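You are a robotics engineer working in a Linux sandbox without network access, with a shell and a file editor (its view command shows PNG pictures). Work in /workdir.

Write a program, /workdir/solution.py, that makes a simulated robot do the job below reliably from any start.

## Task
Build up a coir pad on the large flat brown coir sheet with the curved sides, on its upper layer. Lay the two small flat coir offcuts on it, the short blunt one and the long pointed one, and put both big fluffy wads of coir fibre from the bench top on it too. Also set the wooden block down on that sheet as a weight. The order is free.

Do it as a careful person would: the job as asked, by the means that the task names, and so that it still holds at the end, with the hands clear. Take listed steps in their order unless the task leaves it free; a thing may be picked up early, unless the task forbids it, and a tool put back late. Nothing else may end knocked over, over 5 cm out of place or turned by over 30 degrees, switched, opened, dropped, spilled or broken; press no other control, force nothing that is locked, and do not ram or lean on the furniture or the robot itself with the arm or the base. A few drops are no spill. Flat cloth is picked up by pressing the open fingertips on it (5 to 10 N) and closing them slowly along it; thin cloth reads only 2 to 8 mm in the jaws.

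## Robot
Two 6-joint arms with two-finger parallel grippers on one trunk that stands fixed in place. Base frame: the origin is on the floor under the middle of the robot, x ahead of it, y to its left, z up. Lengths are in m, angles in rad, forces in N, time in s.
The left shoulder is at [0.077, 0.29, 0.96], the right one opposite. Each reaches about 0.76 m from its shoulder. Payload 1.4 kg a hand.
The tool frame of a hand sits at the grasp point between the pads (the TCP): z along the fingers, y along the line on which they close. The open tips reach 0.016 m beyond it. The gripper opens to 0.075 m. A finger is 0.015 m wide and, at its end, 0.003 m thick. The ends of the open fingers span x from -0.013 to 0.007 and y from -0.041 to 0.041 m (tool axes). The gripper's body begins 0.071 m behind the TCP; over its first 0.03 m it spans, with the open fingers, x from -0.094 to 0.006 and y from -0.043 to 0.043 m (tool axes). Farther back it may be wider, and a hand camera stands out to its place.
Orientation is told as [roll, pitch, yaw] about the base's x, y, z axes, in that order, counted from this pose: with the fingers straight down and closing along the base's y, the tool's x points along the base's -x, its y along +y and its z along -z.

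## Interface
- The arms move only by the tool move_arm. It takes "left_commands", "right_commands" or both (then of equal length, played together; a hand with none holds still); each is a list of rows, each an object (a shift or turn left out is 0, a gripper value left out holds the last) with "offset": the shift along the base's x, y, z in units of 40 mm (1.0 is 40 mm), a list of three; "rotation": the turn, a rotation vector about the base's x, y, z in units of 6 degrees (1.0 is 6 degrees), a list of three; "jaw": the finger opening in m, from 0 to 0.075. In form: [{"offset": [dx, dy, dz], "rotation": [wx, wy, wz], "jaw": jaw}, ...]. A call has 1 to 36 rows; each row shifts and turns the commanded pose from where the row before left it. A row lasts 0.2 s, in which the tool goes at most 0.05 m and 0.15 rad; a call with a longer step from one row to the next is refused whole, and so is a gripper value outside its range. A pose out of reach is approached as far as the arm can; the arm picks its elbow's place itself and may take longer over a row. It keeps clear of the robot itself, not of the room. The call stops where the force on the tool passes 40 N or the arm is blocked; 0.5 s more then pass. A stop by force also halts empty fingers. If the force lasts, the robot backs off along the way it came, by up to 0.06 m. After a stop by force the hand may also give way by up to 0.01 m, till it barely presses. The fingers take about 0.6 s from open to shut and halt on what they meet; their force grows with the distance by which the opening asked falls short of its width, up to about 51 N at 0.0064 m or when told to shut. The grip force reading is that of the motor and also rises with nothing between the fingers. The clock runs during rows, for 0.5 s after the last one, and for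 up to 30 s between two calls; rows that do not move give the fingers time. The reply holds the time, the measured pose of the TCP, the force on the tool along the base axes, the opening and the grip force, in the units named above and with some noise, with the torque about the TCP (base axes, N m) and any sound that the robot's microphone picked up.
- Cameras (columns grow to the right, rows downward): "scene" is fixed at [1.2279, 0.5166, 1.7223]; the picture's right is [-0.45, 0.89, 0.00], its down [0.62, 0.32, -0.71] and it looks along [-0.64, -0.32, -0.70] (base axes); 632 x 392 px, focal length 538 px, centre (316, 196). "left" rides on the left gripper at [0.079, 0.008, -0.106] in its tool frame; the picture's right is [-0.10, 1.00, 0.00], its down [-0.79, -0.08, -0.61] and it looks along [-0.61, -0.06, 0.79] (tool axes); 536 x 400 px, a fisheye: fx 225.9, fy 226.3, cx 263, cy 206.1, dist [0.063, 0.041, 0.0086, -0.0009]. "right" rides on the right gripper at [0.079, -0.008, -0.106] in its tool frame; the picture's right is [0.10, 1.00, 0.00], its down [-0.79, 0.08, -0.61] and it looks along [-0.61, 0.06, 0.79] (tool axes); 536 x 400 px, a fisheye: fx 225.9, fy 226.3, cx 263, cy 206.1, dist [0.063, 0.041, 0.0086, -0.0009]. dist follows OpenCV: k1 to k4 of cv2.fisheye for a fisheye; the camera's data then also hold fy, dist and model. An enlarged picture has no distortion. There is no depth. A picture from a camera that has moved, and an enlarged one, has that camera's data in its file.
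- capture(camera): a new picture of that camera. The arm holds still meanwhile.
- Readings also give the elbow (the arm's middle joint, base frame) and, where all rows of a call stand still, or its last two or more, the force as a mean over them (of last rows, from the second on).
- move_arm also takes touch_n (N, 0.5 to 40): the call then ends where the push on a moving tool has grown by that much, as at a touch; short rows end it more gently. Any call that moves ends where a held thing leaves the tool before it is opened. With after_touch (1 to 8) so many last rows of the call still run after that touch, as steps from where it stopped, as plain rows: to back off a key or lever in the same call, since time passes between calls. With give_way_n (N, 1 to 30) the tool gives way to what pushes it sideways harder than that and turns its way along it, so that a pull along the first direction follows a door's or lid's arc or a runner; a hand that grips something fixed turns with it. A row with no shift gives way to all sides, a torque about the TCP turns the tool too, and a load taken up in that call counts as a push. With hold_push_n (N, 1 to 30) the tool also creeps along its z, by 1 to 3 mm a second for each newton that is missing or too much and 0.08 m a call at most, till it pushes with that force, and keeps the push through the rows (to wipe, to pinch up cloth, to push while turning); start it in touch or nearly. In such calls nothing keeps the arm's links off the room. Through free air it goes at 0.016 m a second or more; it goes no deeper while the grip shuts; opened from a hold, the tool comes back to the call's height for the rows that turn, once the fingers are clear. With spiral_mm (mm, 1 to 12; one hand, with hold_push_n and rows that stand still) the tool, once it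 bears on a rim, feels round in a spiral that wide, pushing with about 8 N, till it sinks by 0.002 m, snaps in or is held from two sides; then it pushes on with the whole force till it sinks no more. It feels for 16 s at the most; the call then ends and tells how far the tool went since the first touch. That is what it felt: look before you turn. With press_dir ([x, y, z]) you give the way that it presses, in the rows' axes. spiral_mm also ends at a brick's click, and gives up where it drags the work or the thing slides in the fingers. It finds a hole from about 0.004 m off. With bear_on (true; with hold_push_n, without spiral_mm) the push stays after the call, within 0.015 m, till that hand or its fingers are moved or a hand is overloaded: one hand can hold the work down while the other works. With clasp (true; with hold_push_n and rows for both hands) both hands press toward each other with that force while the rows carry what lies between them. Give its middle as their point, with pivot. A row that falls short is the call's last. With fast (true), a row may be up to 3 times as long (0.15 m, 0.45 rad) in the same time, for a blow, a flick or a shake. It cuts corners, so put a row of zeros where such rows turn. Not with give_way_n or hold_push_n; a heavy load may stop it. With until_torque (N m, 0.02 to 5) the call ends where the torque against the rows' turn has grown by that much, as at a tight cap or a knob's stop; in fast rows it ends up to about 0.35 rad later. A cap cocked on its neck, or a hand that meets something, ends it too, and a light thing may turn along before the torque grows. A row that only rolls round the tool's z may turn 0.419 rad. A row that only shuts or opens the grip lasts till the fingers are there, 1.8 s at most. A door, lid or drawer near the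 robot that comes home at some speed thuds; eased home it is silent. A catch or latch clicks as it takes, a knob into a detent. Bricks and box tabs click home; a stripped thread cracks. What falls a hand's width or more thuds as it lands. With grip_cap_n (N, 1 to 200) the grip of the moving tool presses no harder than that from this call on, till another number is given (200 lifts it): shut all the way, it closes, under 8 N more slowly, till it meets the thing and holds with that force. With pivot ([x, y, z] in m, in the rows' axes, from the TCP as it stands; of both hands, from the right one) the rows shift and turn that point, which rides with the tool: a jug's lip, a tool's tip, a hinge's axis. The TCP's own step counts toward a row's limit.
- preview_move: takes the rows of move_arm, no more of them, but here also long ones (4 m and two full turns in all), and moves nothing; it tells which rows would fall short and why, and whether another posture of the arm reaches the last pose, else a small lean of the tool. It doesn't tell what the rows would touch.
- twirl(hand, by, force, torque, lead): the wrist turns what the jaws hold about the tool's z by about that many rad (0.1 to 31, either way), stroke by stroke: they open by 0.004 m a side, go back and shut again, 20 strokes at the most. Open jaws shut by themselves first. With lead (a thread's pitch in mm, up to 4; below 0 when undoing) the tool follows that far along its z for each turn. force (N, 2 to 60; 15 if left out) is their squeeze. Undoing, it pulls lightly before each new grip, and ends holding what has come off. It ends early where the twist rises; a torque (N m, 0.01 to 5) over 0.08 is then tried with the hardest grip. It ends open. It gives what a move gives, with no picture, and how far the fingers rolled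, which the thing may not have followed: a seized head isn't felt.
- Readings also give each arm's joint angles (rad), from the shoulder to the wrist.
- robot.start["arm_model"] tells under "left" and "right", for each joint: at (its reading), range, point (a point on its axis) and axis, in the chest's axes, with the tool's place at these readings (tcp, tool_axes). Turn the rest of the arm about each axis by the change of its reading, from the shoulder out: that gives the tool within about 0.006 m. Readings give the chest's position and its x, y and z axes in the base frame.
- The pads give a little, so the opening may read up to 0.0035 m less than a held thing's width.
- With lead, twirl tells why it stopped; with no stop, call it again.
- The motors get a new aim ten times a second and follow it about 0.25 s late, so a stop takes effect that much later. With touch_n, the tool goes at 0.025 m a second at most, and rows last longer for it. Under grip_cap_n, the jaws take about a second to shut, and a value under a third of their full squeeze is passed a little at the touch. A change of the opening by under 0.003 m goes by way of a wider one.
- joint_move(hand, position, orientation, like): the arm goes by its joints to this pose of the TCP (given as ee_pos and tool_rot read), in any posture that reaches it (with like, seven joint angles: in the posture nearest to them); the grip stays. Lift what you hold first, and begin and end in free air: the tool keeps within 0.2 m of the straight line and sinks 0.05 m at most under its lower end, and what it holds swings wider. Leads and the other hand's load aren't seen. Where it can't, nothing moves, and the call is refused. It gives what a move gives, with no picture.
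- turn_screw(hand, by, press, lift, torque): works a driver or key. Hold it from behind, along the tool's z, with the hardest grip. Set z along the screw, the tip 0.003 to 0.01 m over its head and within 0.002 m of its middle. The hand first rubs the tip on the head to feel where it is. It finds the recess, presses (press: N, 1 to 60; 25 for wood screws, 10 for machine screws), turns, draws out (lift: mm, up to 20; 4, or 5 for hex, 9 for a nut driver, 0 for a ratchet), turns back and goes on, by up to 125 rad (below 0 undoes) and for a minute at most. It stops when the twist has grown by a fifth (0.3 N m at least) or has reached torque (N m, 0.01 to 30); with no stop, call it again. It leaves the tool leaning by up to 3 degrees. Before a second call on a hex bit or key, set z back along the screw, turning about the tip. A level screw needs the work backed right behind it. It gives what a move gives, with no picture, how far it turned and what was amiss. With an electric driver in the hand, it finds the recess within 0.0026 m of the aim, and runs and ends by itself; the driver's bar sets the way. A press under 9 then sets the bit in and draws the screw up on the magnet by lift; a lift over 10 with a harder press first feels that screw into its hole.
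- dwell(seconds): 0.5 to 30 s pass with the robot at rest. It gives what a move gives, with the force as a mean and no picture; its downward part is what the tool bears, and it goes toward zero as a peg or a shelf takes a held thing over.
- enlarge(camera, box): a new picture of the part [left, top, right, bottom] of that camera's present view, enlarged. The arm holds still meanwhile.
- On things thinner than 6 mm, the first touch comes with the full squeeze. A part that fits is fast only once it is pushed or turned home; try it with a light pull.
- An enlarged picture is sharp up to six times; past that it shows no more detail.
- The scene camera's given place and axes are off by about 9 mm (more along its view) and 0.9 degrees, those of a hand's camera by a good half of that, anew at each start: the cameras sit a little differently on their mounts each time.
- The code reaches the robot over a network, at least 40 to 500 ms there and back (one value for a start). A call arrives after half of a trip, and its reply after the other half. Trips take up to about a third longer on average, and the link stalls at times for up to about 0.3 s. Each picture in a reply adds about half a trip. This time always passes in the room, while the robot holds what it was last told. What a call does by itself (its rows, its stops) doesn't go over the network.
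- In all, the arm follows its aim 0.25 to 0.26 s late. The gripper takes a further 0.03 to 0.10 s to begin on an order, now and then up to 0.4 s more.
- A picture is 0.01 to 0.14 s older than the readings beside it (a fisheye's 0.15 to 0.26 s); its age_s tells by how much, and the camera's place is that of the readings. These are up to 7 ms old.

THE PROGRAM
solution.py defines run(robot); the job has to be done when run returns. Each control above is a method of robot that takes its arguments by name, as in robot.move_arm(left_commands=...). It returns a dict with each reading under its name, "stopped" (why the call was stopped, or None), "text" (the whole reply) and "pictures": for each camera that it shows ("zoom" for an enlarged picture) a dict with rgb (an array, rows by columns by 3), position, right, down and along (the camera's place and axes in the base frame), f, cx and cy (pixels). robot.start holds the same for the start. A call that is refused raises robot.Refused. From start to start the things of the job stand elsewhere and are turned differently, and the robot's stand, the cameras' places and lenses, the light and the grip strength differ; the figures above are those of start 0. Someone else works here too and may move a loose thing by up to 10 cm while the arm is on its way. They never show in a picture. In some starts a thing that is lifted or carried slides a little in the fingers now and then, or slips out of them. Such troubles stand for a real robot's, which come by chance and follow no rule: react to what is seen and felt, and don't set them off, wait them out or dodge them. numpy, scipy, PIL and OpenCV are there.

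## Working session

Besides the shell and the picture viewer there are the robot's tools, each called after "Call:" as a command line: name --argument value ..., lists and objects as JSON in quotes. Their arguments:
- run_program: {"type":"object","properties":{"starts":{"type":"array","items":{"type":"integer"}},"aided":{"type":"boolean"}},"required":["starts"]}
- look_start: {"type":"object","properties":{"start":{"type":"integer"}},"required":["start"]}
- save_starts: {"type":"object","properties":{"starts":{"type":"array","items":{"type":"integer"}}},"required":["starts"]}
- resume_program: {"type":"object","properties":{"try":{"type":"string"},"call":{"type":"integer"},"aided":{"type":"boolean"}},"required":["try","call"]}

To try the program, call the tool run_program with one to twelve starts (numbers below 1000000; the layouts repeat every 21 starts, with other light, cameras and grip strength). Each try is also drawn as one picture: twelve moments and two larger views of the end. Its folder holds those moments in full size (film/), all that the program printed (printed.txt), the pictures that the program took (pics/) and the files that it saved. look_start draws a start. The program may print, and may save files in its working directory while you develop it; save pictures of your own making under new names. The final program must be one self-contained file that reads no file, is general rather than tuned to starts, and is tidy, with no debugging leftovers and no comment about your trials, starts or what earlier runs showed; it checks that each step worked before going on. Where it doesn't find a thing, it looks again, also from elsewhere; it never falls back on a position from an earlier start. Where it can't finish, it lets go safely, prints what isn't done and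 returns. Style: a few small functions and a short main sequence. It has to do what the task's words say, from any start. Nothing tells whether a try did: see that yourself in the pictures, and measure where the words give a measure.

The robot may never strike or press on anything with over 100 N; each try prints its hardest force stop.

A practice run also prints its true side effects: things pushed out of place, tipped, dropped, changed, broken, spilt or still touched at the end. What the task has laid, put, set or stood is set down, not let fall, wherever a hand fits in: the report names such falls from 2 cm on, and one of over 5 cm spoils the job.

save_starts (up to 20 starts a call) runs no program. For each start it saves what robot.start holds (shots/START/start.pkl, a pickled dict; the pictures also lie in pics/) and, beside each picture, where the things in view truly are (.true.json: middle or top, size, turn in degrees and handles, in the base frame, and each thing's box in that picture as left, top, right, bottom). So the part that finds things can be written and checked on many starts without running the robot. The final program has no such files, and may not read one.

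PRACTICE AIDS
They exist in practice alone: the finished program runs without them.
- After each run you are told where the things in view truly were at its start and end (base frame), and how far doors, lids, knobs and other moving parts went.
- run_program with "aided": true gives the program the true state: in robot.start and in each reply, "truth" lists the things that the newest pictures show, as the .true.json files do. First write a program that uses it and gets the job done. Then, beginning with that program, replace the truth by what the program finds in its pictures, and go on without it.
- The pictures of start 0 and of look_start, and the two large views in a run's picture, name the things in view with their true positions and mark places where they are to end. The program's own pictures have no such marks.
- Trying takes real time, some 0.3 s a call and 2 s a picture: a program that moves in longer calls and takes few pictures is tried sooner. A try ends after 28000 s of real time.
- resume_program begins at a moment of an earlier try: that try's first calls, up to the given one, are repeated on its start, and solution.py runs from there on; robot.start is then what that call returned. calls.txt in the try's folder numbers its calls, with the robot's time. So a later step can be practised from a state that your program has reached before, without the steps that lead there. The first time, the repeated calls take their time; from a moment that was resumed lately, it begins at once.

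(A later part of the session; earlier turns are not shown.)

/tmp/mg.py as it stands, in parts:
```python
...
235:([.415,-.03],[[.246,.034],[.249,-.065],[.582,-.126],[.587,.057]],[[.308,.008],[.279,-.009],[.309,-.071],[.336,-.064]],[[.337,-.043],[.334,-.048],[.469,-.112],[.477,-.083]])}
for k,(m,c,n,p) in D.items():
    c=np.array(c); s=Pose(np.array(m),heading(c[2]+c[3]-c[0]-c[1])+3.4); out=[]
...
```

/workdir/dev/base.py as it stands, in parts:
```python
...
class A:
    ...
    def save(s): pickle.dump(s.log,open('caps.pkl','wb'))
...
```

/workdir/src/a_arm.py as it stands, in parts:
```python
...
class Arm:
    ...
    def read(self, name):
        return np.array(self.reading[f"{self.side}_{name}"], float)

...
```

Call:
run_program --starts '[236,237,238,239,240,241,242,243,252,254,255,261]'

```text
start 236: the program ran to its end; ended at 337 s after 212 calls; force stops 0; side effects: none; picture: runs/055_start236/film.png
truly, at the start (base frame, m): narrow coir offcut middle [0.38, -0.3, 0.751], its own corners [[0.338, -0.296, 0.751], [0.35, -0.327, 0.751], [0.418, -0.303, 0.751], [0.414, -0.276, 0.751]], 100% lying open; pale coir ply middle [0.415, -0.079, 0.752], its own corners [[0.246, -0.015, 0.752], [0.249, -0.114, 0.752], [0.582, -0.176, 0.752], [0.587, 0.007, 0.752]], 100% lying open; pointed coir offcut middle [0.267, -0.232, 0.751], its own corners [[0.189, -0.234, 0.751], [0.189, -0.24, 0.751], [0.347, -0.233, 0.751], [0.342, -0.204, 0.751]], 100% lying open; coir wad middle [0.383, 0.113, 0.77]; coir wad middle [0.551, 0.132, 0.763]; wooden pressing block middle [0.346, 0.391, 0.77], turned 0.0 degrees; long coir sheet middle [0.425, -0.079, 0.751], its own corners [[0.226, -0.014, 0.751], [0.228, -0.114, 0.751], [0.622,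 -0.176, 0.751], [0.629, 0.004, 0.751]], 100% lying open; sponge middle [0.7, -0.139, 0.766]; stapler arm middle [0.345, 0.548, 0.788], turned to -0.0 degrees (shut 0.0, open 5.0)
truly, at the end (base frame, m): narrow coir offcut middle [0.303, -0.089, 0.757], its own corners [[0.287, -0.125, 0.756], [0.321, -0.123, 0.755], [0.316, -0.055, 0.754], [0.289, -0.053, 0.756]], 100% lying open; pale coir ply middle [0.415, -0.093, 0.752], its own corners [[0.243, -0.04, 0.752], [0.251, -0.138, 0.752], [0.588, -0.179, 0.752], [0.582, 0.004, 0.752]], 100% lying open; pointed coir offcut middle [0.409, -0.154, 0.758], its own corners [[0.334, -0.148, 0.759], [0.333, -0.153, 0.76], [0.481, -0.163, 0.753], [0.48, -0.133, 0.753]], 100% lying open; coir wad middle [0.343, -0.08, 0.777]; coir wad middle [0.534, -0.097, 0.765]; wooden pressing block middle [0.439, -0.083, 0.772], turned -77.0 degrees; stapler arm middle [0.345, 0.548, 0.788], turned to -0.0 degrees (shut 0.0, open 5.0); black stapler middle [0.345, 0.55, 0.77], turned -82.0 degrees; plywood glue board middle [0.52, 0.535, 0.754], turned -90.0 degrees; wooden stirring stick middle [0.51, 0.635, 0.753], turned 2.0 degrees; long coir sheet middle [0.425, -0.092, 0.751], its own corners [[0.223, -0.04, 0.751], [0.23, -0.14, 0.751], [0.628, -0.177, 0.751], [0.623, 0.004, 0.751]], 100% lying open; kitchen scale middle [0.43, 0.76, 0.759], turned 90.0 degrees
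truly, parts that move: stapler arm turns from 0 (shut) to 5 (open) degrees: -0 at the start, -0 to -0 on the way, -0 at the end

start 237: the program ran to its end; ended at 343 s after 221 calls; force stops 0; side effects: none; picture: runs/055_start237/film.png
truly, at the start (base frame, m): narrow coir offcut middle [0.43, -0.25, 0.751], its own corners [[0.388, -0.246, 0.751], [0.4, -0.277, 0.751], [0.468, -0.253, 0.751], [0.464, -0.226, 0.751]], 100% lying open; pale coir ply middle [0.465, -0.029, 0.752], its own corners [[0.296, 0.035, 0.752], [0.299, -0.064, 0.752], [0.632, -0.126, 0.752], [0.637, 0.057, 0.752]], 100% lying open; pointed coir offcut middle [0.317, -0.182, 0.751], its own corners [[0.239, -0.184, 0.751], [0.239, -0.19, 0.751], [0.397, -0.183, 0.751], [0.392, -0.154, 0.751]], 100% lying open; coir wad middle [0.433, 0.163, 0.77]; coir wad middle [0.601, 0.182, 0.763]; wooden pressing block middle [0.633, 0.322, 0.77], turned -40.0 degrees; long coir sheet middle [0.475, -0.029, 0.751], its own corners [[0.276, 0.036, 0.751], [0.278, -0.064, 0.751], [0.672, -0.126, 0.751], [0.679, 0.054, 0.751]], 100% lying open
truly, at the end (base frame, m): narrow coir offcut middle [0.347, -0.014, 0.757], its own corners [[0.34, -0.053, 0.753], [0.372, -0.042, 0.754], [0.353, 0.021, 0.754], [0.326, 0.018, 0.755]], 100% lying open; pale coir ply middle [0.464, -0.031, 0.752], its own corners [[0.294, 0.03, 0.752], [0.298, -0.069, 0.752], [0.632, -0.125, 0.752], [0.635, 0.058, 0.752]], 100% lying open; pointed coir offcut middle [0.46, -0.073, 0.756], its own corners [[0.386, -0.05, 0.758], [0.384, -0.055, 0.759], [0.532, -0.102, 0.759], [0.539, -0.073, 0.755]], 100% lying open; coir wad middle [0.394, -0.005, 0.775]; coir wad middle [0.588, -0.038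, 0.765]; wooden pressing block middle [0.495, -0.023, 0.773], turned -79.0 degrees; stapler arm middle [0.395, 0.598, 0.788], turned to -0.0 degrees (shut 0.0, open 5.0); black stapler middle [0.395, 0.6, 0.77], turned -82.0 degrees; plywood glue board middle [0.57, 0.585, 0.754], turned -90.0 degrees
truly, parts that move: stapler arm turns from 0 (shut) to 5 (open) degrees: -0 at the start, -0 to -0 on the way, -0 at the end

start 238: the program ran to its end; ended at 514 s after 383 calls; force stops 0; side effects: none; picture: runs/055_start238/film.png
truly, at the start (base frame, m): narrow coir offcut middle [0.48, -0.25, 0.751], its own corners [[0.438, -0.245, 0.751], [0.45, -0.277, 0.751], [0.518, -0.253, 0.751], [0.514, -0.226, 0.751]], 100% lying open; pale coir ply middle [0.515, -0.029, 0.752], its own corners [[0.346, 0.035, 0.752], [0.349, -0.064, 0.752], [0.682, -0.126, 0.752], [0.687, 0.057, 0.752]], 100% lying open; pointed coir offcut middle [0.367, -0.182, 0.751], its own corners [[0.289, -0.184, 0.751], [0.289, -0.19, 0.751], [0.447, -0.183, 0.751], [0.442, -0.154, 0.751]], 100% lying open; coir wad middle [0.483, 0.163, 0.77]; coir wad middle [0.651, 0.182, 0.763]; wooden pressing block middle [0.669, 0.301, 0.77], turned 47.0 degrees; long coir sheet middle [0.525, -0.029, 0.751], its own corners [[0.326, 0.036, 0.751], [0.328, -0.064, 0.751], [0.722, -0.126, 0.751], [0.729, 0.054, 0.751]], 100% lying open; stapler arm middle [0.445, 0.598, 0.788], turned to -0.0 degrees (shut 0.0, open 5.0)
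truly, at the end (base frame, m): narrow coir offcut middle [0.402, -0.018, 0.757], its own corners [[0.387, -0.055, 0.756], [0.42, -0.052, 0.755], [0.414, 0.016, 0.754], [0.387, 0.018, 0.756]], 100% lying open; pale coir ply middle [0.515, -0.033, 0.752], its own corners [[0.344, 0.025, 0.752], [0.35, -0.074, 0.752], [0.685, -0.125, 0.752], [0.685, 0.059, 0.752]], 100% lying open; pointed coir offcut middle [0.507, -0.077, 0.758], its own corners [[0.439, -0.049, 0.753], [0.436, -0.054, 0.753], [0.572, -0.104, 0.753], [0.576, -0.075, 0.754]], 100% lying open; coir wad middle [0.444, -0.011, 0.777]; coir wad middle [0.643, -0.032, 0.765]; wooden pressing block middle [0.539, -0.013, 0.772], turned -78.0 degrees; stapler arm middle [0.445, 0.598, 0.788], turned to -0.0 degrees (shut 0.0, open 5.0); black stapler middle [0.445, 0.6, 0.77], turned -82.0 degrees; plywood glue board middle [0.62, 0.585, 0.754], turned -90.0 degrees
truly, parts that move: stapler arm turns from 0 (shut) to 5 (open) degrees: -0 at the start, -0 to -0 on the way, -0 at the end

start 239: the program ran to its end; ended at 328 s after 214 calls; force stops 0; side effects: none; picture: runs/055_start239/film.png
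truly, at the start (base frame, m): narrow coir offcut middle [0.43, -0.3, 0.751], its own corners [[0.388, -0.296, 0.751], [0.4, -0.327, 0.751], [0.468, -0.303, 0.751], [0.464, -0.276, 0.751]], 100% lying open; pale coir ply middle [0.465, -0.079, 0.752], its own corners [[0.296, -0.015, 0.752], [0.299, -0.114, 0.752], [0.632, -0.176, 0.752], [0.637, 0.007, 0.752]], 100% lying open; pointed coir offcut middle [0.317, -0.232, 0.751], its own corners [[0.239, -0.234, 0.751], [0.239, -0.24, 0.751], [0.397, -0.233, 0.751], [0.392, -0.204, 0.751]], 100% lying open; coir wad middle [0.433, 0.113, 0.77]; coir wad middle [0.601, 0.132, 0.763]; wooden pressing block middle [0.456, 0.347, 0.77], turned 159.0 degrees; long coir sheet middle [0.475, -0.079, 0.751], its own corners [[0.276, -0.014, 0.751], [0.278, -0.114, 0.751], [0.672, -0.176, 0.751], [0.679, 0.004, 0.751]], 100% lying open
truly, at the end (base frame, m): narrow coir offcut middle [0.378, -0.077, 0.76], its own corners [[0.371, -0.114, 0.753], [0.403, -0.106, 0.753], [0.379, -0.044, 0.753], [0.354, -0.052, 0.759]], 100% lying open; pale coir ply middle [0.468, -0.083, 0.752], its own corners [[0.298, -0.022, 0.752], [0.303, -0.121, 0.752], [0.637, -0.177, 0.752], [0.639, 0.006, 0.752]], 100% lying open; pointed coir offcut middle [0.45, -0.124, 0.761], its own corners [[0.381, -0.098, 0.777], [0.378, -0.103, 0.779], [0.519, -0.153, 0.765], [0.525, -0.124, 0.766]], 100% lying open; coir wad middle [0.406, -0.057, 0.781]; coir wad middle [0.587, -0.092, 0.765]; wooden pressing block middle [0.491, -0.065, 0.773], turned 100.0 degrees; stapler arm middle [0.395, 0.548, 0.788], turned to -0.0 degrees (shut 0.0, open 5.0); black stapler middle [0.395, 0.55, 0.77], turned -82.0 degrees; plywood glue board middle [0.57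, 0.535, 0.754], turned -90.0 degrees; wooden stirring stick middle [0.56, 0.635, 0.753], turned 2.0 degrees; long coir sheet middle [0.478, -0.083, 0.751], its own corners [[0.278, -0.021, 0.751], [0.282, -0.121, 0.751], [0.677, -0.177, 0.751], [0.681, 0.004, 0.751]], 100% lying open
truly, parts that move: stapler arm turns from 0 (shut) to 5 (open) degrees: -0 at the start, -0 to -0 on the way, -0 at the end

start 240: the program ran to its end; ended at 428 s after 248 calls; force stops 0; side effects: none; picture: runs/055_start240/film.png
truly, at the start (base frame, m): narrow coir offcut middle [0.43, -0.35, 0.751], its own corners [[0.388, -0.346, 0.751], [0.4, -0.377, 0.751], [0.468, -0.353, 0.751], [0.464, -0.326, 0.751]], 100% lying open; pale coir ply middle [0.465, -0.129, 0.752], its own corners [[0.296, -0.065, 0.752], [0.299, -0.164, 0.752], [0.632, -0.226, 0.752], [0.637, -0.043, 0.752]], 100% lying open; pointed coir offcut middle [0.317, -0.282, 0.751], its own corners [[0.239, -0.284, 0.751], [0.239, -0.29, 0.751], [0.397, -0.283, 0.751], [0.392, -0.254, 0.751]], 100% lying open; coir wad middle [0.433, 0.063, 0.77]; coir wad middle [0.601, 0.082, 0.763]; wooden pressing block middle [0.737, 0.218, 0.77], turned -137.0 degrees; long coir sheet middle [0.475, -0.129, 0.751], its own corners [[0.276, -0.064, 0.751], [0.278, -0.164, 0.751], [0.672, -0.226, 0.751], [0.679, -0.046, 0.751]], 100% lying open
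truly, at the end (base frame, m): narrow coir offcut middle [0.341, -0.106, 0.758], its own corners [[0.331, -0.144, 0.753], [0.363, -0.136, 0.754], [0.349, -0.072, 0.754], [0.321, -0.073, 0.755]], 100% lying open; pale coir ply middle [0.46, -0.131, 0.752], its own corners [[0.292, -0.066, 0.752], [0.294, -0.165, 0.752], [0.626, -0.23, 0.752], [0.634, -0.046, 0.752]], 100% lying open; pointed coir offcut middle [0.451, -0.178, 0.757], its own corners [[0.379, -0.149, 0.76], [0.377, -0.154, 0.761], [0.521, -0.212, 0.758], [0.53, -0.184, 0.754]], 100% lying open; coir wad middle [0.389, -0.106, 0.777]; coir wad middle [0.586, -0.141, 0.765]; wooden pressing block middle [0.492, -0.13, 0.773], turned 100.0 degrees; stapler arm middle [0.395, 0.498, 0.788], turned to -0.0 degrees (shut 0.0, open 5.0); black stapler middle [0.395, 0.5, 0.77], turned -82.0 degrees; plywood glue board middle [0.57, 0.485, 0.754], turned -90.0 degrees; long coir sheet middle [0.471, -0.131, 0.751], its own corners [[0.272, -0.065, 0.751], [0.273, -0.165, 0.751], [0.666, -0.231, 0.751], [0.675, -0.05, 0.751]], 100% lying open; wooden stirring stick middle [0.56, 0.585, 0.753], turned 2.0 degrees; kitchen scale middle [0.48, 0.71, 0.759], turned 90.0 degrees
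truly, parts that move: stapler arm turns from 0 (shut) to 5 (open) degrees: -0 at the start, -0 to -0 on the way, -0 at the end

start 241: the program ran to its end; ended at 329 s after 221 calls; force stops 0; side effects: none; picture: runs/055_start241/film.png
truly, at the start (base frame, m): narrow coir offcut middle [0.38, -0.35, 0.751], its own corners [[0.338, -0.346, 0.751], [0.35, -0.377, 0.751], [0.418, -0.353, 0.751], [0.414, -0.326, 0.751]], 100% lying open; pale coir ply middle [0.415, -0.129, 0.752], its own corners [[0.246, -0.065, 0.752], [0.249, -0.164, 0.752], [0.582, -0.226, 0.752], [0.587, -0.043, 0.752]], 100% lying open; pointed coir offcut middle [0.267, -0.282, 0.751], its own corners [[0.189, -0.284, 0.751], [0.189, -0.29, 0.751], [0.347, -0.283, 0.751], [0.342, -0.254, 0.751]], 100% lying open; coir wad middle [0.383, 0.063, 0.77]; coir wad middle [0.551, 0.082, 0.763]; wooden pressing block middle [0.599, 0.202, 0.77], turned -108.0 degrees; long coir sheet middle [0.425, -0.129, 0.751], its own corners [[0.226, -0.064, 0.751], [0.228, -0.164, 0.751], [0.622, -0.226, 0.751], [0.629, -0.046, 0.751]], 100% lying open; stapler arm middle [0.345, 0.498, 0.788], turned to -0.0 degrees (shut 0.0, open 5.0)
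truly, at the end (base frame, m): narrow coir offcut middle [0.293, -0.117, 0.758], its own corners [[0.284, -0.155, 0.755], [0.317, -0.147, 0.755], [0.301, -0.082, 0.754], [0.274, -0.084, 0.758]], 100% lying open; pale coir ply middle [0.412, -0.131, 0.752], its own corners [[0.244, -0.065, 0.752], [0.245, -0.164, 0.752], [0.577, -0.231, 0.752], [0.585, -0.047, 0.752]], 100% lying open; pointed coir offcut middle [0.401, -0.172, 0.757], its own corners [[0.334, -0.14, 0.753], [0.331, -0.144, 0.753], [0.466, -0.208, 0.755], [0.475, -0.18, 0.753]], 100% lying open; coir wad middle [0.344, -0.097, 0.773]; coir wad middle [0.527, -0.134, 0.765]; wooden pressing block middle [0.431, -0.105, 0.772], turned 99.0 degrees; stapler arm middle [0.345, 0.498, 0.788], turned to -0.0 degrees (shut 0.0, open 5.0); black stapler middle [0.345, 0.5, 0.77], turned -82.0 degrees; plywood glue board middle [0.52, 0.485, 0.754], turned -90.0 degrees; wooden stirring stick middle [0.51, 0.585, 0.753], turned 2.0 degrees; long coir sheet middle [0.422, -0.131, 0.751], its own corners [[0.224, -0.064, 0.751], [0.224, -0.164, 0.751], [0.617, -0.231, 0.751], [0.627, -0.051, 0.751]], 100% lying open; kitchen scale middle [0.43, 0.71, 0.759], turned 90.0 degrees
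truly, parts that move: stapler arm turns from 0 (shut) to 5 (open) degrees: -0 at the start, -0 to -0 on the way, -0 at the end

start 242: the program ran to its end; ended at 378 s after 213 calls; force stops 0; side effects: none; picture: runs/055_start242/film.png
truly, at the start (base frame, m): narrow coir offcut middle [0.38, -0.3, 0.751], its own corners [[0.338, -0.295, 0.751], [0.35, -0.327, 0.751], [0.418, -0.303, 0.751], [0.414, -0.276, 0.751]], 100% lying open; pale coir ply middle [0.415, -0.079, 0.752], its own corners [[0.246, -0.015, 0.752], [0.249, -0.114, 0.752], [0.582, -0.176, 0.752], [0.587, 0.007, 0.752]], 100% lying open; pointed coir offcut middle [0.267, -0.232, 0.751], its own corners [[0.189, -0.234, 0.751], [0.189, -0.24, 0.751], [0.347, -0.233, 0.751], [0.342, -0.204, 0.751]], 100% lying open; coir wad middle [0.383, 0.113, 0.77]; coir wad middle [0.551, 0.132, 0.763]; wooden pressing block middle [0.563, 0.332, 0.77], turned -6.0 degrees; long coir sheet middle [0.425, -0.079, 0.751], its own corners [[0.226, -0.014, 0.751], [0.228, -0.114, 0.751], [0.622, -0.176, 0.751], [0.629, 0.004, 0.751]], 100% lying open
truly, at the end (base frame, m): narrow coir offcut middle [0.289, -0.077, 0.758], its own corners [[0.285, -0.116, 0.754], [0.316, -0.103, 0.755], [0.291, -0.041, 0.754], [0.265, -0.046, 0.757]], 100% lying open; pale coir ply middle [0.414, -0.085, 0.752], its own corners [[0.242, -0.028, 0.752], [0.249, -0.127, 0.752], [0.584, -0.175, 0.752], [0.582, 0.008, 0.752]], 100% lying open; pointed coir offcut middle [0.412, -0.13, 0.757], its own corners [[0.34, -0.106, 0.753], [0.338, -0.11, 0.754], [0.481, -0.16, 0.767], [0.488, -0.131, 0.767]], 100% lying open; coir wad middle [0.34, -0.056, 0.772]; coir wad middle [0.539, -0.086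, 0.765]; wooden pressing block middle [0.437, -0.069, 0.773], turned -78.0 degrees; stapler arm middle [0.345, 0.548, 0.788], turned to -0.0 degrees (shut 0.0, open 5.0); black stapler middle [0.345, 0.55, 0.77], turned -82.0 degrees; plywood glue board middle [0.52, 0.535, 0.754], turned -90.0 degrees; wooden stirring stick middle [0.51, 0.635, 0.753], turned 2.0 degrees; long coir sheet middle [0.424, -0.084, 0.751], its own corners [[0.222, -0.028, 0.751], [0.228, -0.128, 0.751], [0.624, -0.174, 0.751], [0.624, 0.007, 0.751]], 100% lying open; kitchen scale middle [0.43, 0.76, 0.759], turned 90.0 degrees
truly, parts that move: stapler arm turns from 0 (shut) to 5 (open) degrees: -0 at the start, -0 to -0 on the way, -0 at the end

start 243: the program ran to its end; ended at 412 s after 216 calls; force stops 0; side effects: none; picture: runs/055_start243/film.png
truly, at the start (base frame, m): narrow coir offcut middle [0.38, -0.3, 0.751], its own corners [[0.338, -0.295, 0.751], [0.35, -0.327, 0.751], [0.418, -0.303, 0.751], [0.414, -0.276, 0.751]], 100% lying open; pale coir ply middle [0.415, -0.079, 0.752], its own corners [[0.246, -0.015, 0.752], [0.249, -0.114, 0.752], [0.582, -0.176, 0.752], [0.587, 0.007, 0.752]], 100% lying open; pointed coir offcut middle [0.267, -0.232, 0.751], its own corners [[0.189, -0.234, 0.751], [0.189, -0.24, 0.751], [0.347, -0.233, 0.751], [0.342, -0.204, 0.751]], 100% lying open; coir wad middle [0.383, 0.113, 0.77]; coir wad middle [0.551, 0.132, 0.763]; wooden pressing block middle [0.477, 0.357, 0.77], turned -114.0 degrees; long coir sheet middle [0.425, -0.079, 0.751], its own corners [[0.226, -0.014, 0.751], [0.228, -0.114, 0.751], [0.622, -0.176, 0.751], [0.629, 0.004, 0.751]], 100% lying open
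truly, at the end (base frame, m): narrow coir offcut middle [0.289, -0.093, 0.757], its own corners [[0.271, -0.128, 0.756], [0.304, -0.128, 0.755], [0.306, -0.061, 0.753], [0.279, -0.055, 0.756]], 100% lying open; pale coir ply middle [0.408, -0.095, 0.752], its own corners [[0.235, -0.043, 0.752], [0.244, -0.142, 0.752], [0.581, -0.18, 0.752], [0.573, 0.004, 0.752]], 100% lying open; pointed coir offcut middle [0.392, -0.153, 0.758], its own corners [[0.32, -0.134, 0.757], [0.318, -0.139, 0.757], [0.462, -0.177, 0.754], [0.465, -0.147, 0.753]], 100% lying open; coir wad middle [0.331, -0.085, 0.777]; coir wad middle [0.52, -0.1, 0.765]; wooden pressing block middle [0.425, -0.086, 0.772], turned 101.0 degrees; stapler arm middle [0.345, 0.548, 0.788], turned to -0.0 degrees (shut 0.0, open 5.0); black stapler middle [0.345, 0.55, 0.77], turned -82.0 degrees; plywood glue board middle [0.52, 0.535, 0.754], turned -90.0 degrees; wooden stirring stick middle [0.51, 0.635, 0.753], turned 2.0 degrees; long coir sheet middle [0.418, -0.094, 0.751], its own corners [[0.215, -0.044, 0.751], [0.223, -0.144, 0.751], [0.621, -0.177, 0.751], [0.615, 0.003, 0.751]], 100% lying open; kitchen scale middle [0.43, 0.76, 0.759], turned 90.0 degrees
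truly, parts that move: stapler arm turns from 0 (shut) to 5 (open) degrees: -0 at the start, -0 to -0 on the way, -0 at the end

start 252: the program ran to its end; ended at 410 s after 254 calls; force stops 0; side effects: none; picture: runs/055_start252/film.png
truly, at the start (base frame, m): narrow coir offcut middle [0.48, -0.25, 0.751], its own corners [[0.438, -0.246, 0.751], [0.45, -0.277, 0.751], [0.518, -0.253, 0.751], [0.514, -0.226, 0.751]], 100% lying open; pale coir ply middle [0.515, -0.029, 0.752], its own corners [[0.346, 0.035, 0.752], [0.349, -0.064, 0.752], [0.682, -0.126, 0.752], [0.687, 0.057, 0.752]], 100% lying open; pointed coir offcut middle [0.367, -0.182, 0.751], its own corners [[0.289, -0.184, 0.751], [0.289, -0.19, 0.751], [0.447, -0.183, 0.751], [0.442, -0.154, 0.751]], 100% lying open; coir wad middle [0.483, 0.163, 0.77]; coir wad middle [0.651, 0.182, 0.763]; wooden pressing block middle [0.641, 0.409, 0.77], turned -167.0 degrees; long coir sheet middle [0.525, -0.029, 0.751], its own corners [[0.326, 0.036, 0.751], [0.328, -0.064, 0.751], [0.722, -0.126, 0.751], [0.729, 0.054, 0.751]], 100% lying open
truly, at the end (base frame, m): narrow coir offcut middle [0.392, -0.039, 0.757], its own corners [[0.378, -0.076, 0.755], [0.411, -0.072, 0.755], [0.404, -0.005, 0.756], [0.377, -0.004, 0.756]], 100% lying open; pale coir ply middle [0.516, -0.043, 0.752], its own corners [[0.343, 0.008, 0.752], [0.353, -0.091, 0.752], [0.69, -0.128, 0.752], [0.681, 0.056, 0.752]], 100% lying open; pointed coir offcut middle [0.524, -0.095, 0.758], its own corners [[0.452, -0.086, 0.753], [0.45, -0.091, 0.753], [0.592, -0.106, 0.754], [0.591, -0.077, 0.755]], 100% lying open; coir wad middle [0.442, -0.034, 0.772]; coir wad middle [0.642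, -0.039, 0.765]; wooden pressing block middle [0.541, -0.025, 0.772], turned 108.0 degrees; stapler arm middle [0.445, 0.598, 0.788], turned to -0.0 degrees (shut 0.0, open 5.0); black stapler middle [0.445, 0.6, 0.77], turned -82.0 degrees; plywood glue board middle [0.62, 0.585, 0.754], turned -90.0 degrees
truly, parts that move: stapler arm turns from 0 (shut) to 5 (open) degrees: -0 at the start, -0 to -0 on the way, -0 at the end

start 254: the program ran to its end; ended at 412 s after 213 calls; force stops 0; side effects: none; picture: runs/055_start254/film.png
truly, at the start (base frame, m): narrow coir offcut middle [0.38, -0.25, 0.751], its own corners [[0.338, -0.246, 0.751], [0.35, -0.277, 0.751], [0.418, -0.253, 0.751], [0.414, -0.226, 0.751]], 100% lying open; pale coir ply middle [0.415, -0.029, 0.752], its own corners [[0.246, 0.035, 0.752], [0.249, -0.064, 0.752], [0.582, -0.126, 0.752], [0.587, 0.057, 0.752]], 100% lying open; pointed coir offcut middle [0.267, -0.182, 0.751], its own corners [[0.189, -0.184, 0.751], [0.189, -0.19, 0.751], [0.347, -0.183, 0.751], [0.342, -0.154, 0.751]], 100% lying open; coir wad middle [0.383, 0.163, 0.77]; coir wad middle [0.551, 0.182, 0.763]; wooden pressing block middle [0.453, 0.349, 0.77], turned 103.0 degrees; long coir sheet middle [0.425, -0.029, 0.751], its own corners [[0.226, 0.036, 0.751], [0.228, -0.064, 0.751], [0.622, -0.126, 0.751], [0.629, 0.054, 0.751]], 100% lying open
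truly, at the end (base frame, m): narrow coir offcut middle [0.296, -0.017, 0.757], its own corners [[0.28, -0.053, 0.755], [0.313, -0.051, 0.755], [0.31, 0.016, 0.755], [0.283, 0.02, 0.756]], 100% lying open; pale coir ply middle [0.413, -0.032, 0.752], its own corners [[0.244, 0.031, 0.752], [0.247, -0.068, 0.752], [0.58, -0.129, 0.752], [0.585, 0.055, 0.752]], 100% lying open; pointed coir offcut middle [0.403, -0.081, 0.757], its own corners [[0.335, -0.052, 0.753], [0.332, -0.056, 0.753], [0.469, -0.114, 0.756], [0.476, -0.085, 0.754]], 100% lying open; coir wad middle [0.343, -0.008, 0.774]; coir wad middle [0.539, -0.044, 0.765]; wooden pressing block middle [0.445, -0.018, 0.772], turned 101.0 degrees; stapler arm middle [0.345, 0.598, 0.788], turned to -0.0 degrees (shut 0.0, open 5.0); black stapler middle [0.345, 0.6, 0.77], turned -82.0 degrees; plywood glue board middle [0.52, 0.585, 0.754], turned -90.0 degrees; wooden stirring stick middle [0.51, 0.685, 0.753], turned 2.0 degrees
truly, parts that move: stapler arm turns from 0 (shut) to 5 (open) degrees: -0 at the start, -0 to -0 on the way, -0 at the end

start 255: the program ran to its end; ended at 415 s after 242 calls; force stops 0; side effects: none; picture: runs/055_start255/film.png
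truly, at the start (base frame, m): narrow coir offcut middle [0.43, -0.3, 0.751], its own corners [[0.388, -0.296, 0.751], [0.4, -0.327, 0.751], [0.468, -0.303, 0.751], [0.464, -0.276, 0.751]], 100% lying open; pale coir ply middle [0.465, -0.079, 0.752], its own corners [[0.296, -0.015, 0.752], [0.299, -0.114, 0.752], [0.632, -0.176, 0.752], [0.637, 0.007, 0.752]], 100% lying open; pointed coir offcut middle [0.317, -0.232, 0.751], its own corners [[0.239, -0.234, 0.751], [0.239, -0.24, 0.751], [0.397, -0.233, 0.751], [0.392, -0.204, 0.751]], 100% lying open; coir wad middle [0.433, 0.113, 0.77]; coir wad middle [0.601, 0.132, 0.763]; wooden pressing block middle [0.632, 0.28, 0.77], turned 106.0 degrees; long coir sheet middle [0.475, -0.079, 0.751], its own corners [[0.276, -0.014, 0.751], [0.278, -0.114, 0.751], [0.672, -0.176, 0.751], [0.679, 0.004, 0.751]], 100% lying open
truly, at the end (base frame, m): narrow coir offcut middle [0.353, -0.084, 0.757], its own corners [[0.342, -0.122, 0.756], [0.375, -0.116, 0.755], [0.362, -0.049, 0.755], [0.335, -0.05, 0.756]], 100% lying open; pale coir ply middle [0.463, -0.093, 0.752], its own corners [[0.29, -0.042, 0.752], [0.3, -0.14, 0.752], [0.636, -0.177, 0.752], [0.628, 0.006, 0.752]], 100% lying open; pointed coir offcut middle [0.455, -0.147, 0.757], its own corners [[0.381, -0.137, 0.753], [0.379, -0.142, 0.753], [0.526, -0.161, 0.753], [0.526, -0.131, 0.753]], 100% lying open; coir wad middle [0.397, -0.087, 0.777]; coir wad middle [0.585, -0.092, 0.765]; wooden pressing block middle [0.488, -0.076, 0.772], turned 104.0 degrees; stapler arm middle [0.395, 0.548, 0.788], turned to -0.0 degrees (shut 0.0, open 5.0); black stapler middle [0.395, 0.55, 0.77], turned -82.0 degrees; plywood glue board middle [0.57,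 0.535, 0.754], turned -90.0 degrees; long coir sheet middle [0.473, -0.092, 0.751], its own corners [[0.27, -0.043, 0.751], [0.279, -0.142, 0.751], [0.676, -0.174, 0.751], [0.67, 0.006, 0.751]], 100% lying open; wooden stirring stick middle [0.56, 0.635, 0.753], turned 2.0 degrees
truly, parts that move: stapler arm turns from 0 (shut) to 5 (open) degrees: -0 at the start, -0 to -0 on the way, -0 at the end

start 261: the program ran to its end; ended at 406 s after 247 calls; force stops 0; side effects: none; picture: runs/055_start261/film.png
truly, at the start (base frame, m): narrow coir offcut middle [0.43, -0.35, 0.751], its own corners [[0.388, -0.346, 0.751], [0.4, -0.377, 0.751], [0.468, -0.353, 0.751], [0.464, -0.326, 0.751]], 100% lying open; pale coir ply middle [0.465, -0.129, 0.752], its own corners [[0.296, -0.065, 0.752], [0.299, -0.164, 0.752], [0.632, -0.226, 0.752], [0.637, -0.043, 0.752]], 100% lying open; pointed coir offcut middle [0.317, -0.282, 0.751], its own corners [[0.239, -0.284, 0.751], [0.239, -0.29, 0.751], [0.397, -0.283, 0.751], [0.392, -0.254, 0.751]], 100% lying open; coir wad middle [0.433, 0.063, 0.77]; coir wad middle [0.601, 0.082, 0.763]; wooden pressing block middle [0.737, 0.218, 0.77], turned -137.0 degrees; long coir sheet middle [0.475, -0.129, 0.751], its own corners [[0.276, -0.064, 0.751], [0.278, -0.164, 0.751], [0.672, -0.226, 0.751], [0.679, -0.046, 0.751]], 100% lying open; stapler arm middle [0.395, 0.498, 0.788], turned to -0.0 degrees (shut 0.0, open 5.0); black stapler middle [0.395, 0.5, 0.77], turned -82.0 degrees
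truly, at the end (base frame, m): pale coir ply middle [0.458, -0.13, 0.752], its own corners [[0.29, -0.064, 0.752], [0.291, -0.163, 0.752], [0.624, -0.229, 0.752], [0.631, -0.045, 0.752]], 100% lying open; pointed coir offcut middle [0.451, -0.174, 0.756], its own corners [[0.383, -0.138, 0.755], [0.379, -0.142, 0.756], [0.516, -0.214, 0.761], [0.527, -0.186, 0.761]], 100% lying open; coir wad middle [0.384, -0.111, 0.778]; coir wad middle [0.588, -0.135, 0.765]; wooden pressing block middle [0.484, -0.118, 0.773], turned 101.0 degrees; stapler arm middle [0.395, 0.498, 0.788], turned to -0.0 degrees (shut 0.0, open 5.0); black stapler middle [0.395, 0.5, 0.77], turned -82.0 degrees; plywood glue board middle [0.57, 0.485, 0.754], turned -90.0 degrees; long coir sheet middle [0.468, -0.13, 0.751], its own corners [[0.27, -0.063, 0.751], [0.27, -0.163, 0.751], [0.664, -0.229, 0.751], [0.673, -0.049, 0.751]], 100% lying open; wooden stirring stick middle [0.56, 0.585, 0.753], turned 2.0 degrees; kitchen scale middle [0.48, 0.71, 0.759], turned 90.0 degrees
truly, parts that move: stapler arm turns from 0 (shut) to 5 (open) degrees: -0 at the start, -0 to -0 on the way, -0 at the end
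```

```bash
cd /workdir; cat runs/055_*/printed.txt; for d in runs/055_*; do echo "${d##*start} R: $(ls $d/pics/ | grep right.png | cut -d_ -f1 | tail -n +7| tr '\n' ' ') L: $(ls $d/pics/ | grep left.png | cut -d_ -f1 | tail -n +7 | tr '\n' ' ')"; done
python - <<'EOF'
import re
s=open('/tmp/mg.py').read()
new='''D={236:([.415,-.093],[[.243,-.04],[.251,-.138],[.588,-.179],[.582,.004]],[[.287,-.125],[.321,-.123],[.316,-.055],[.289,-.053]],[[.334,-.148],[.333,-.153],[.481,-.163],[.48,-.133]]),
237:([.464,-.031],[[.294,.03],[.298,-.069],[.632,-.125],[.635,.058]],[[.34,-.053],[.372,-.042],[.353,.021],[.326,.018]],[[.386,-.05],[.384,-.055],[.532,-.102],[.539,-.073]]),
238:([.515,-.033],[[.344,.025],[.35,-.074],[.685,-.125],[.685,.059]],[[.387,-.055],[.42,-.052],[.414,.016],[.387,.018]],[[.439,-.049],[.436,-.054],[.572,-.104],[.576,-.075]]),
239:([.468,-.083],[[.298,-.022],[.303,-.121],[.637,-.177],[.639,.006]],[[.371,-.114],[.403,-.106],[.379,-.044],[.354,-.052]],[[.381,-.098],[.378,-.103],[.519,-.153],[.525,-.124]]),
240:([.46,-.131],[[.292,-.066],[.294,-.165],[.626,-.23],[.634,-.046]],[[.331,-.144],[.363,-.136],[.349,-.072],[.321,-.073]],[[.379,-.149],[.377,-.154],[.521,-.212],[.53,-.184]]),
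241:([.412,-.131],[[.244,-.065],[.245,-.164],[.577,-.231],[.585,-.047]],[[.284,-.155],[.317,-.147],[.301,-.082],[.274,-.084]],[[.334,-.14],[.331,-.144],[.466,-.208],[.475,-.18]]),
242:([.414,-.085],[[.242,-.028],[.249,-.127],[.584,-.175],[.582,.008]],[[.285,-.116],[.316,-.103],[.291,-.041],[.265,-.046]],[[.34,-.106],[.338,-.11],[.481,-.16],[.488,-.131]]),
243:([.408,-.095],[[.235,-.043],[.244,-.142],[.581,-.18],[.573,.004]],[[.271,-.128],[.304,-.128],[.306,-.061],[.279,-.055]],[[.32,-.134],[.318,-.139],[.462,-.177],[.465,-.147]]),
252:([.516,-.043],[[.343,.008],[.353,-.091],[.69,-.128],[.681,.056]],[[.378,-.076],[.411,-.072],[.404,-.005],[.377,-.004]],[[.452,-.086],[.45,-.091],[.592,-.106],[.591,-.077]]),
254:([.413,-.032],[[.244,.031],[.247,-.068],[.58,-.129],[.585,.055]],[[.28,-.053],[.313,-.051],[.31,.016],[.283,.02]],[[.335,-.052],[.332,-.056],[.469,-.114],[.476,-.085]]),
255:([.463,-.093],[[.29,-.042],[.3,-.14],[.636,-.177],[.628,.006]],[[.342,-.122],[.375,-.116],[.362,-.049],[.335,-.05]],[[.381,-.137],[.379,-.142],[.526,-.161],[.526,-.131]])}
'''
s=s[:s.index('D={')]+new+s[s.index('for k,(m'):]
exec(s)
from PIL import Image, ImageDraw
import glob
fs=sorted(glob.glob('/workdir/runs/055_start261/pics/*_right.png'))
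fs=[fs[8],fs[-4],fs[-3],fs[-1]]+sorted(glob.glob('/workdir/runs/055_start261/pics/*_left.png'))[-1:]
ds=sorted(glob.glob('/workdir/runs/055_*'))[:-1]
fs+=[sorted(glob.glob(d+'/pics/*_left.png'))[-1] for d in ds]
o=Image.new('RGB',(4*480,4*300))
for i,f in enumerate(fs):
    m=Image.open(f).crop((90,0,442,220)).resize((480,300),Image.BICUBIC); ImageDraw.Draw(m).text((5,5),f[23:],fill='red'); o.paste(m,((i%4)*480,(i//4)*300))
o.save('/tmp/ends.png')
EOF
```

```text
236 R: 023 027 067 070 076 118 121 124 128  L: 150 154 157 180 183 186 189 210 213 217 220 225 243 246 
237 R: 024 029 072 075 081 123 126 129 133  L: 155 159 162 185 188 191 194 216 220 223 226 233 253 256 
238 R: 024 029 071 074 079 124 128 131 134 137 142 147 152 156 161 166 170 175 182 185 189 192 195 199 205 209 213 219 223 227 233 239 242 246 249 252 256 262 266 270 275 279 284 289 296 299 302 305  L: 326 330 333 357 360 364 367 386 389 392 395 401 421 425 
239 R: 024 029 069 072 077 121 124 127 131  L: 152 156 159 183 186 189 193 212 215 218 221 227 244 247 
240 R: 025 030 070 073 078 116 119 122 126  L: 148 152 155 185 189 192 195 218 221 224 227 245 250 253 261 282 285 
241 R: 024 028 068 071 077 120 123 126 130  L: 152 156 159 183 186 189 192 215 218 222 225 230 252 255 
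242 R: 025 030 072 075 081 122 126 129 132  L: 154 157 160 183 186 189 193 213 216 219 222 228 245 248 
243 R: 025 030 069 072 078 120 123 126 130  L: 152 156 159 183 186 189 193 212 215 218 221 229 249 253 
252 R: 024 029 070 073 079 110 113 119 162 165 169 172  L: 194 197 200 223 227 230 233 254 257 260 263 270 289 292 
254 R: 025 030 074 077 083 122 126 129 133  L: 154 158 161 185 188 191 194 216 219 222 226 230 247 250 
255 R: 025 029 073 076 082 123 127 130 133  L: 156 159 162 188 191 194 198 220 224 227 230 234 247 250 253 258 276 279 
261 R: 024 029 070 073 080 119 123 126 129  L: 154 157 161 189 192 195 199 222 225 229 233 250 253 256 263 282 285 
236 | mid [-111.   11.] min 11 mm, 100% on | mid [-12. -56.] min 7 mm, 100% on
237 | mid [-116.   19.] min 14 mm, 100% on | mid [ -4. -39.] min 34 mm, 100% on
238 | mid [-112.   19.] min 12 mm, 100% on | mid [-11. -37.] min 32 mm, 100% on
239 | mid [-91.   6.] min 18 mm, 100% on | mid [-18. -36.] min 31 mm, 100% on
240 | mid [-119.   24.] min 8 mm, 100% on | mid [ -8. -44.] min 25 mm, 100% on
241 | mid [-118.   12.] min 9 mm, 100% on | mid [-10. -37.] min 29 mm, 100% on
242 | mid [-124.   14.] min 9 mm, 100% on | mid [ -4. -42.] min 28 mm, 100% on
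243 | mid [-118.   11.] min 11 mm, 100% on | mid [-21. -53.] min 15 mm, 100% on
252 | mid [-123.   13.] min 13 mm, 100% on | mid [  2. -47.] min 26 mm, 100% on
254 | mid [-116.   16.] min 14 mm, 100% on | mid [-10. -45.] min 23 mm, 100% on
255 | mid [-109.   17.] min 15 mm, 100% on | mid [-14. -49.] min 15 mm, 100% on
```

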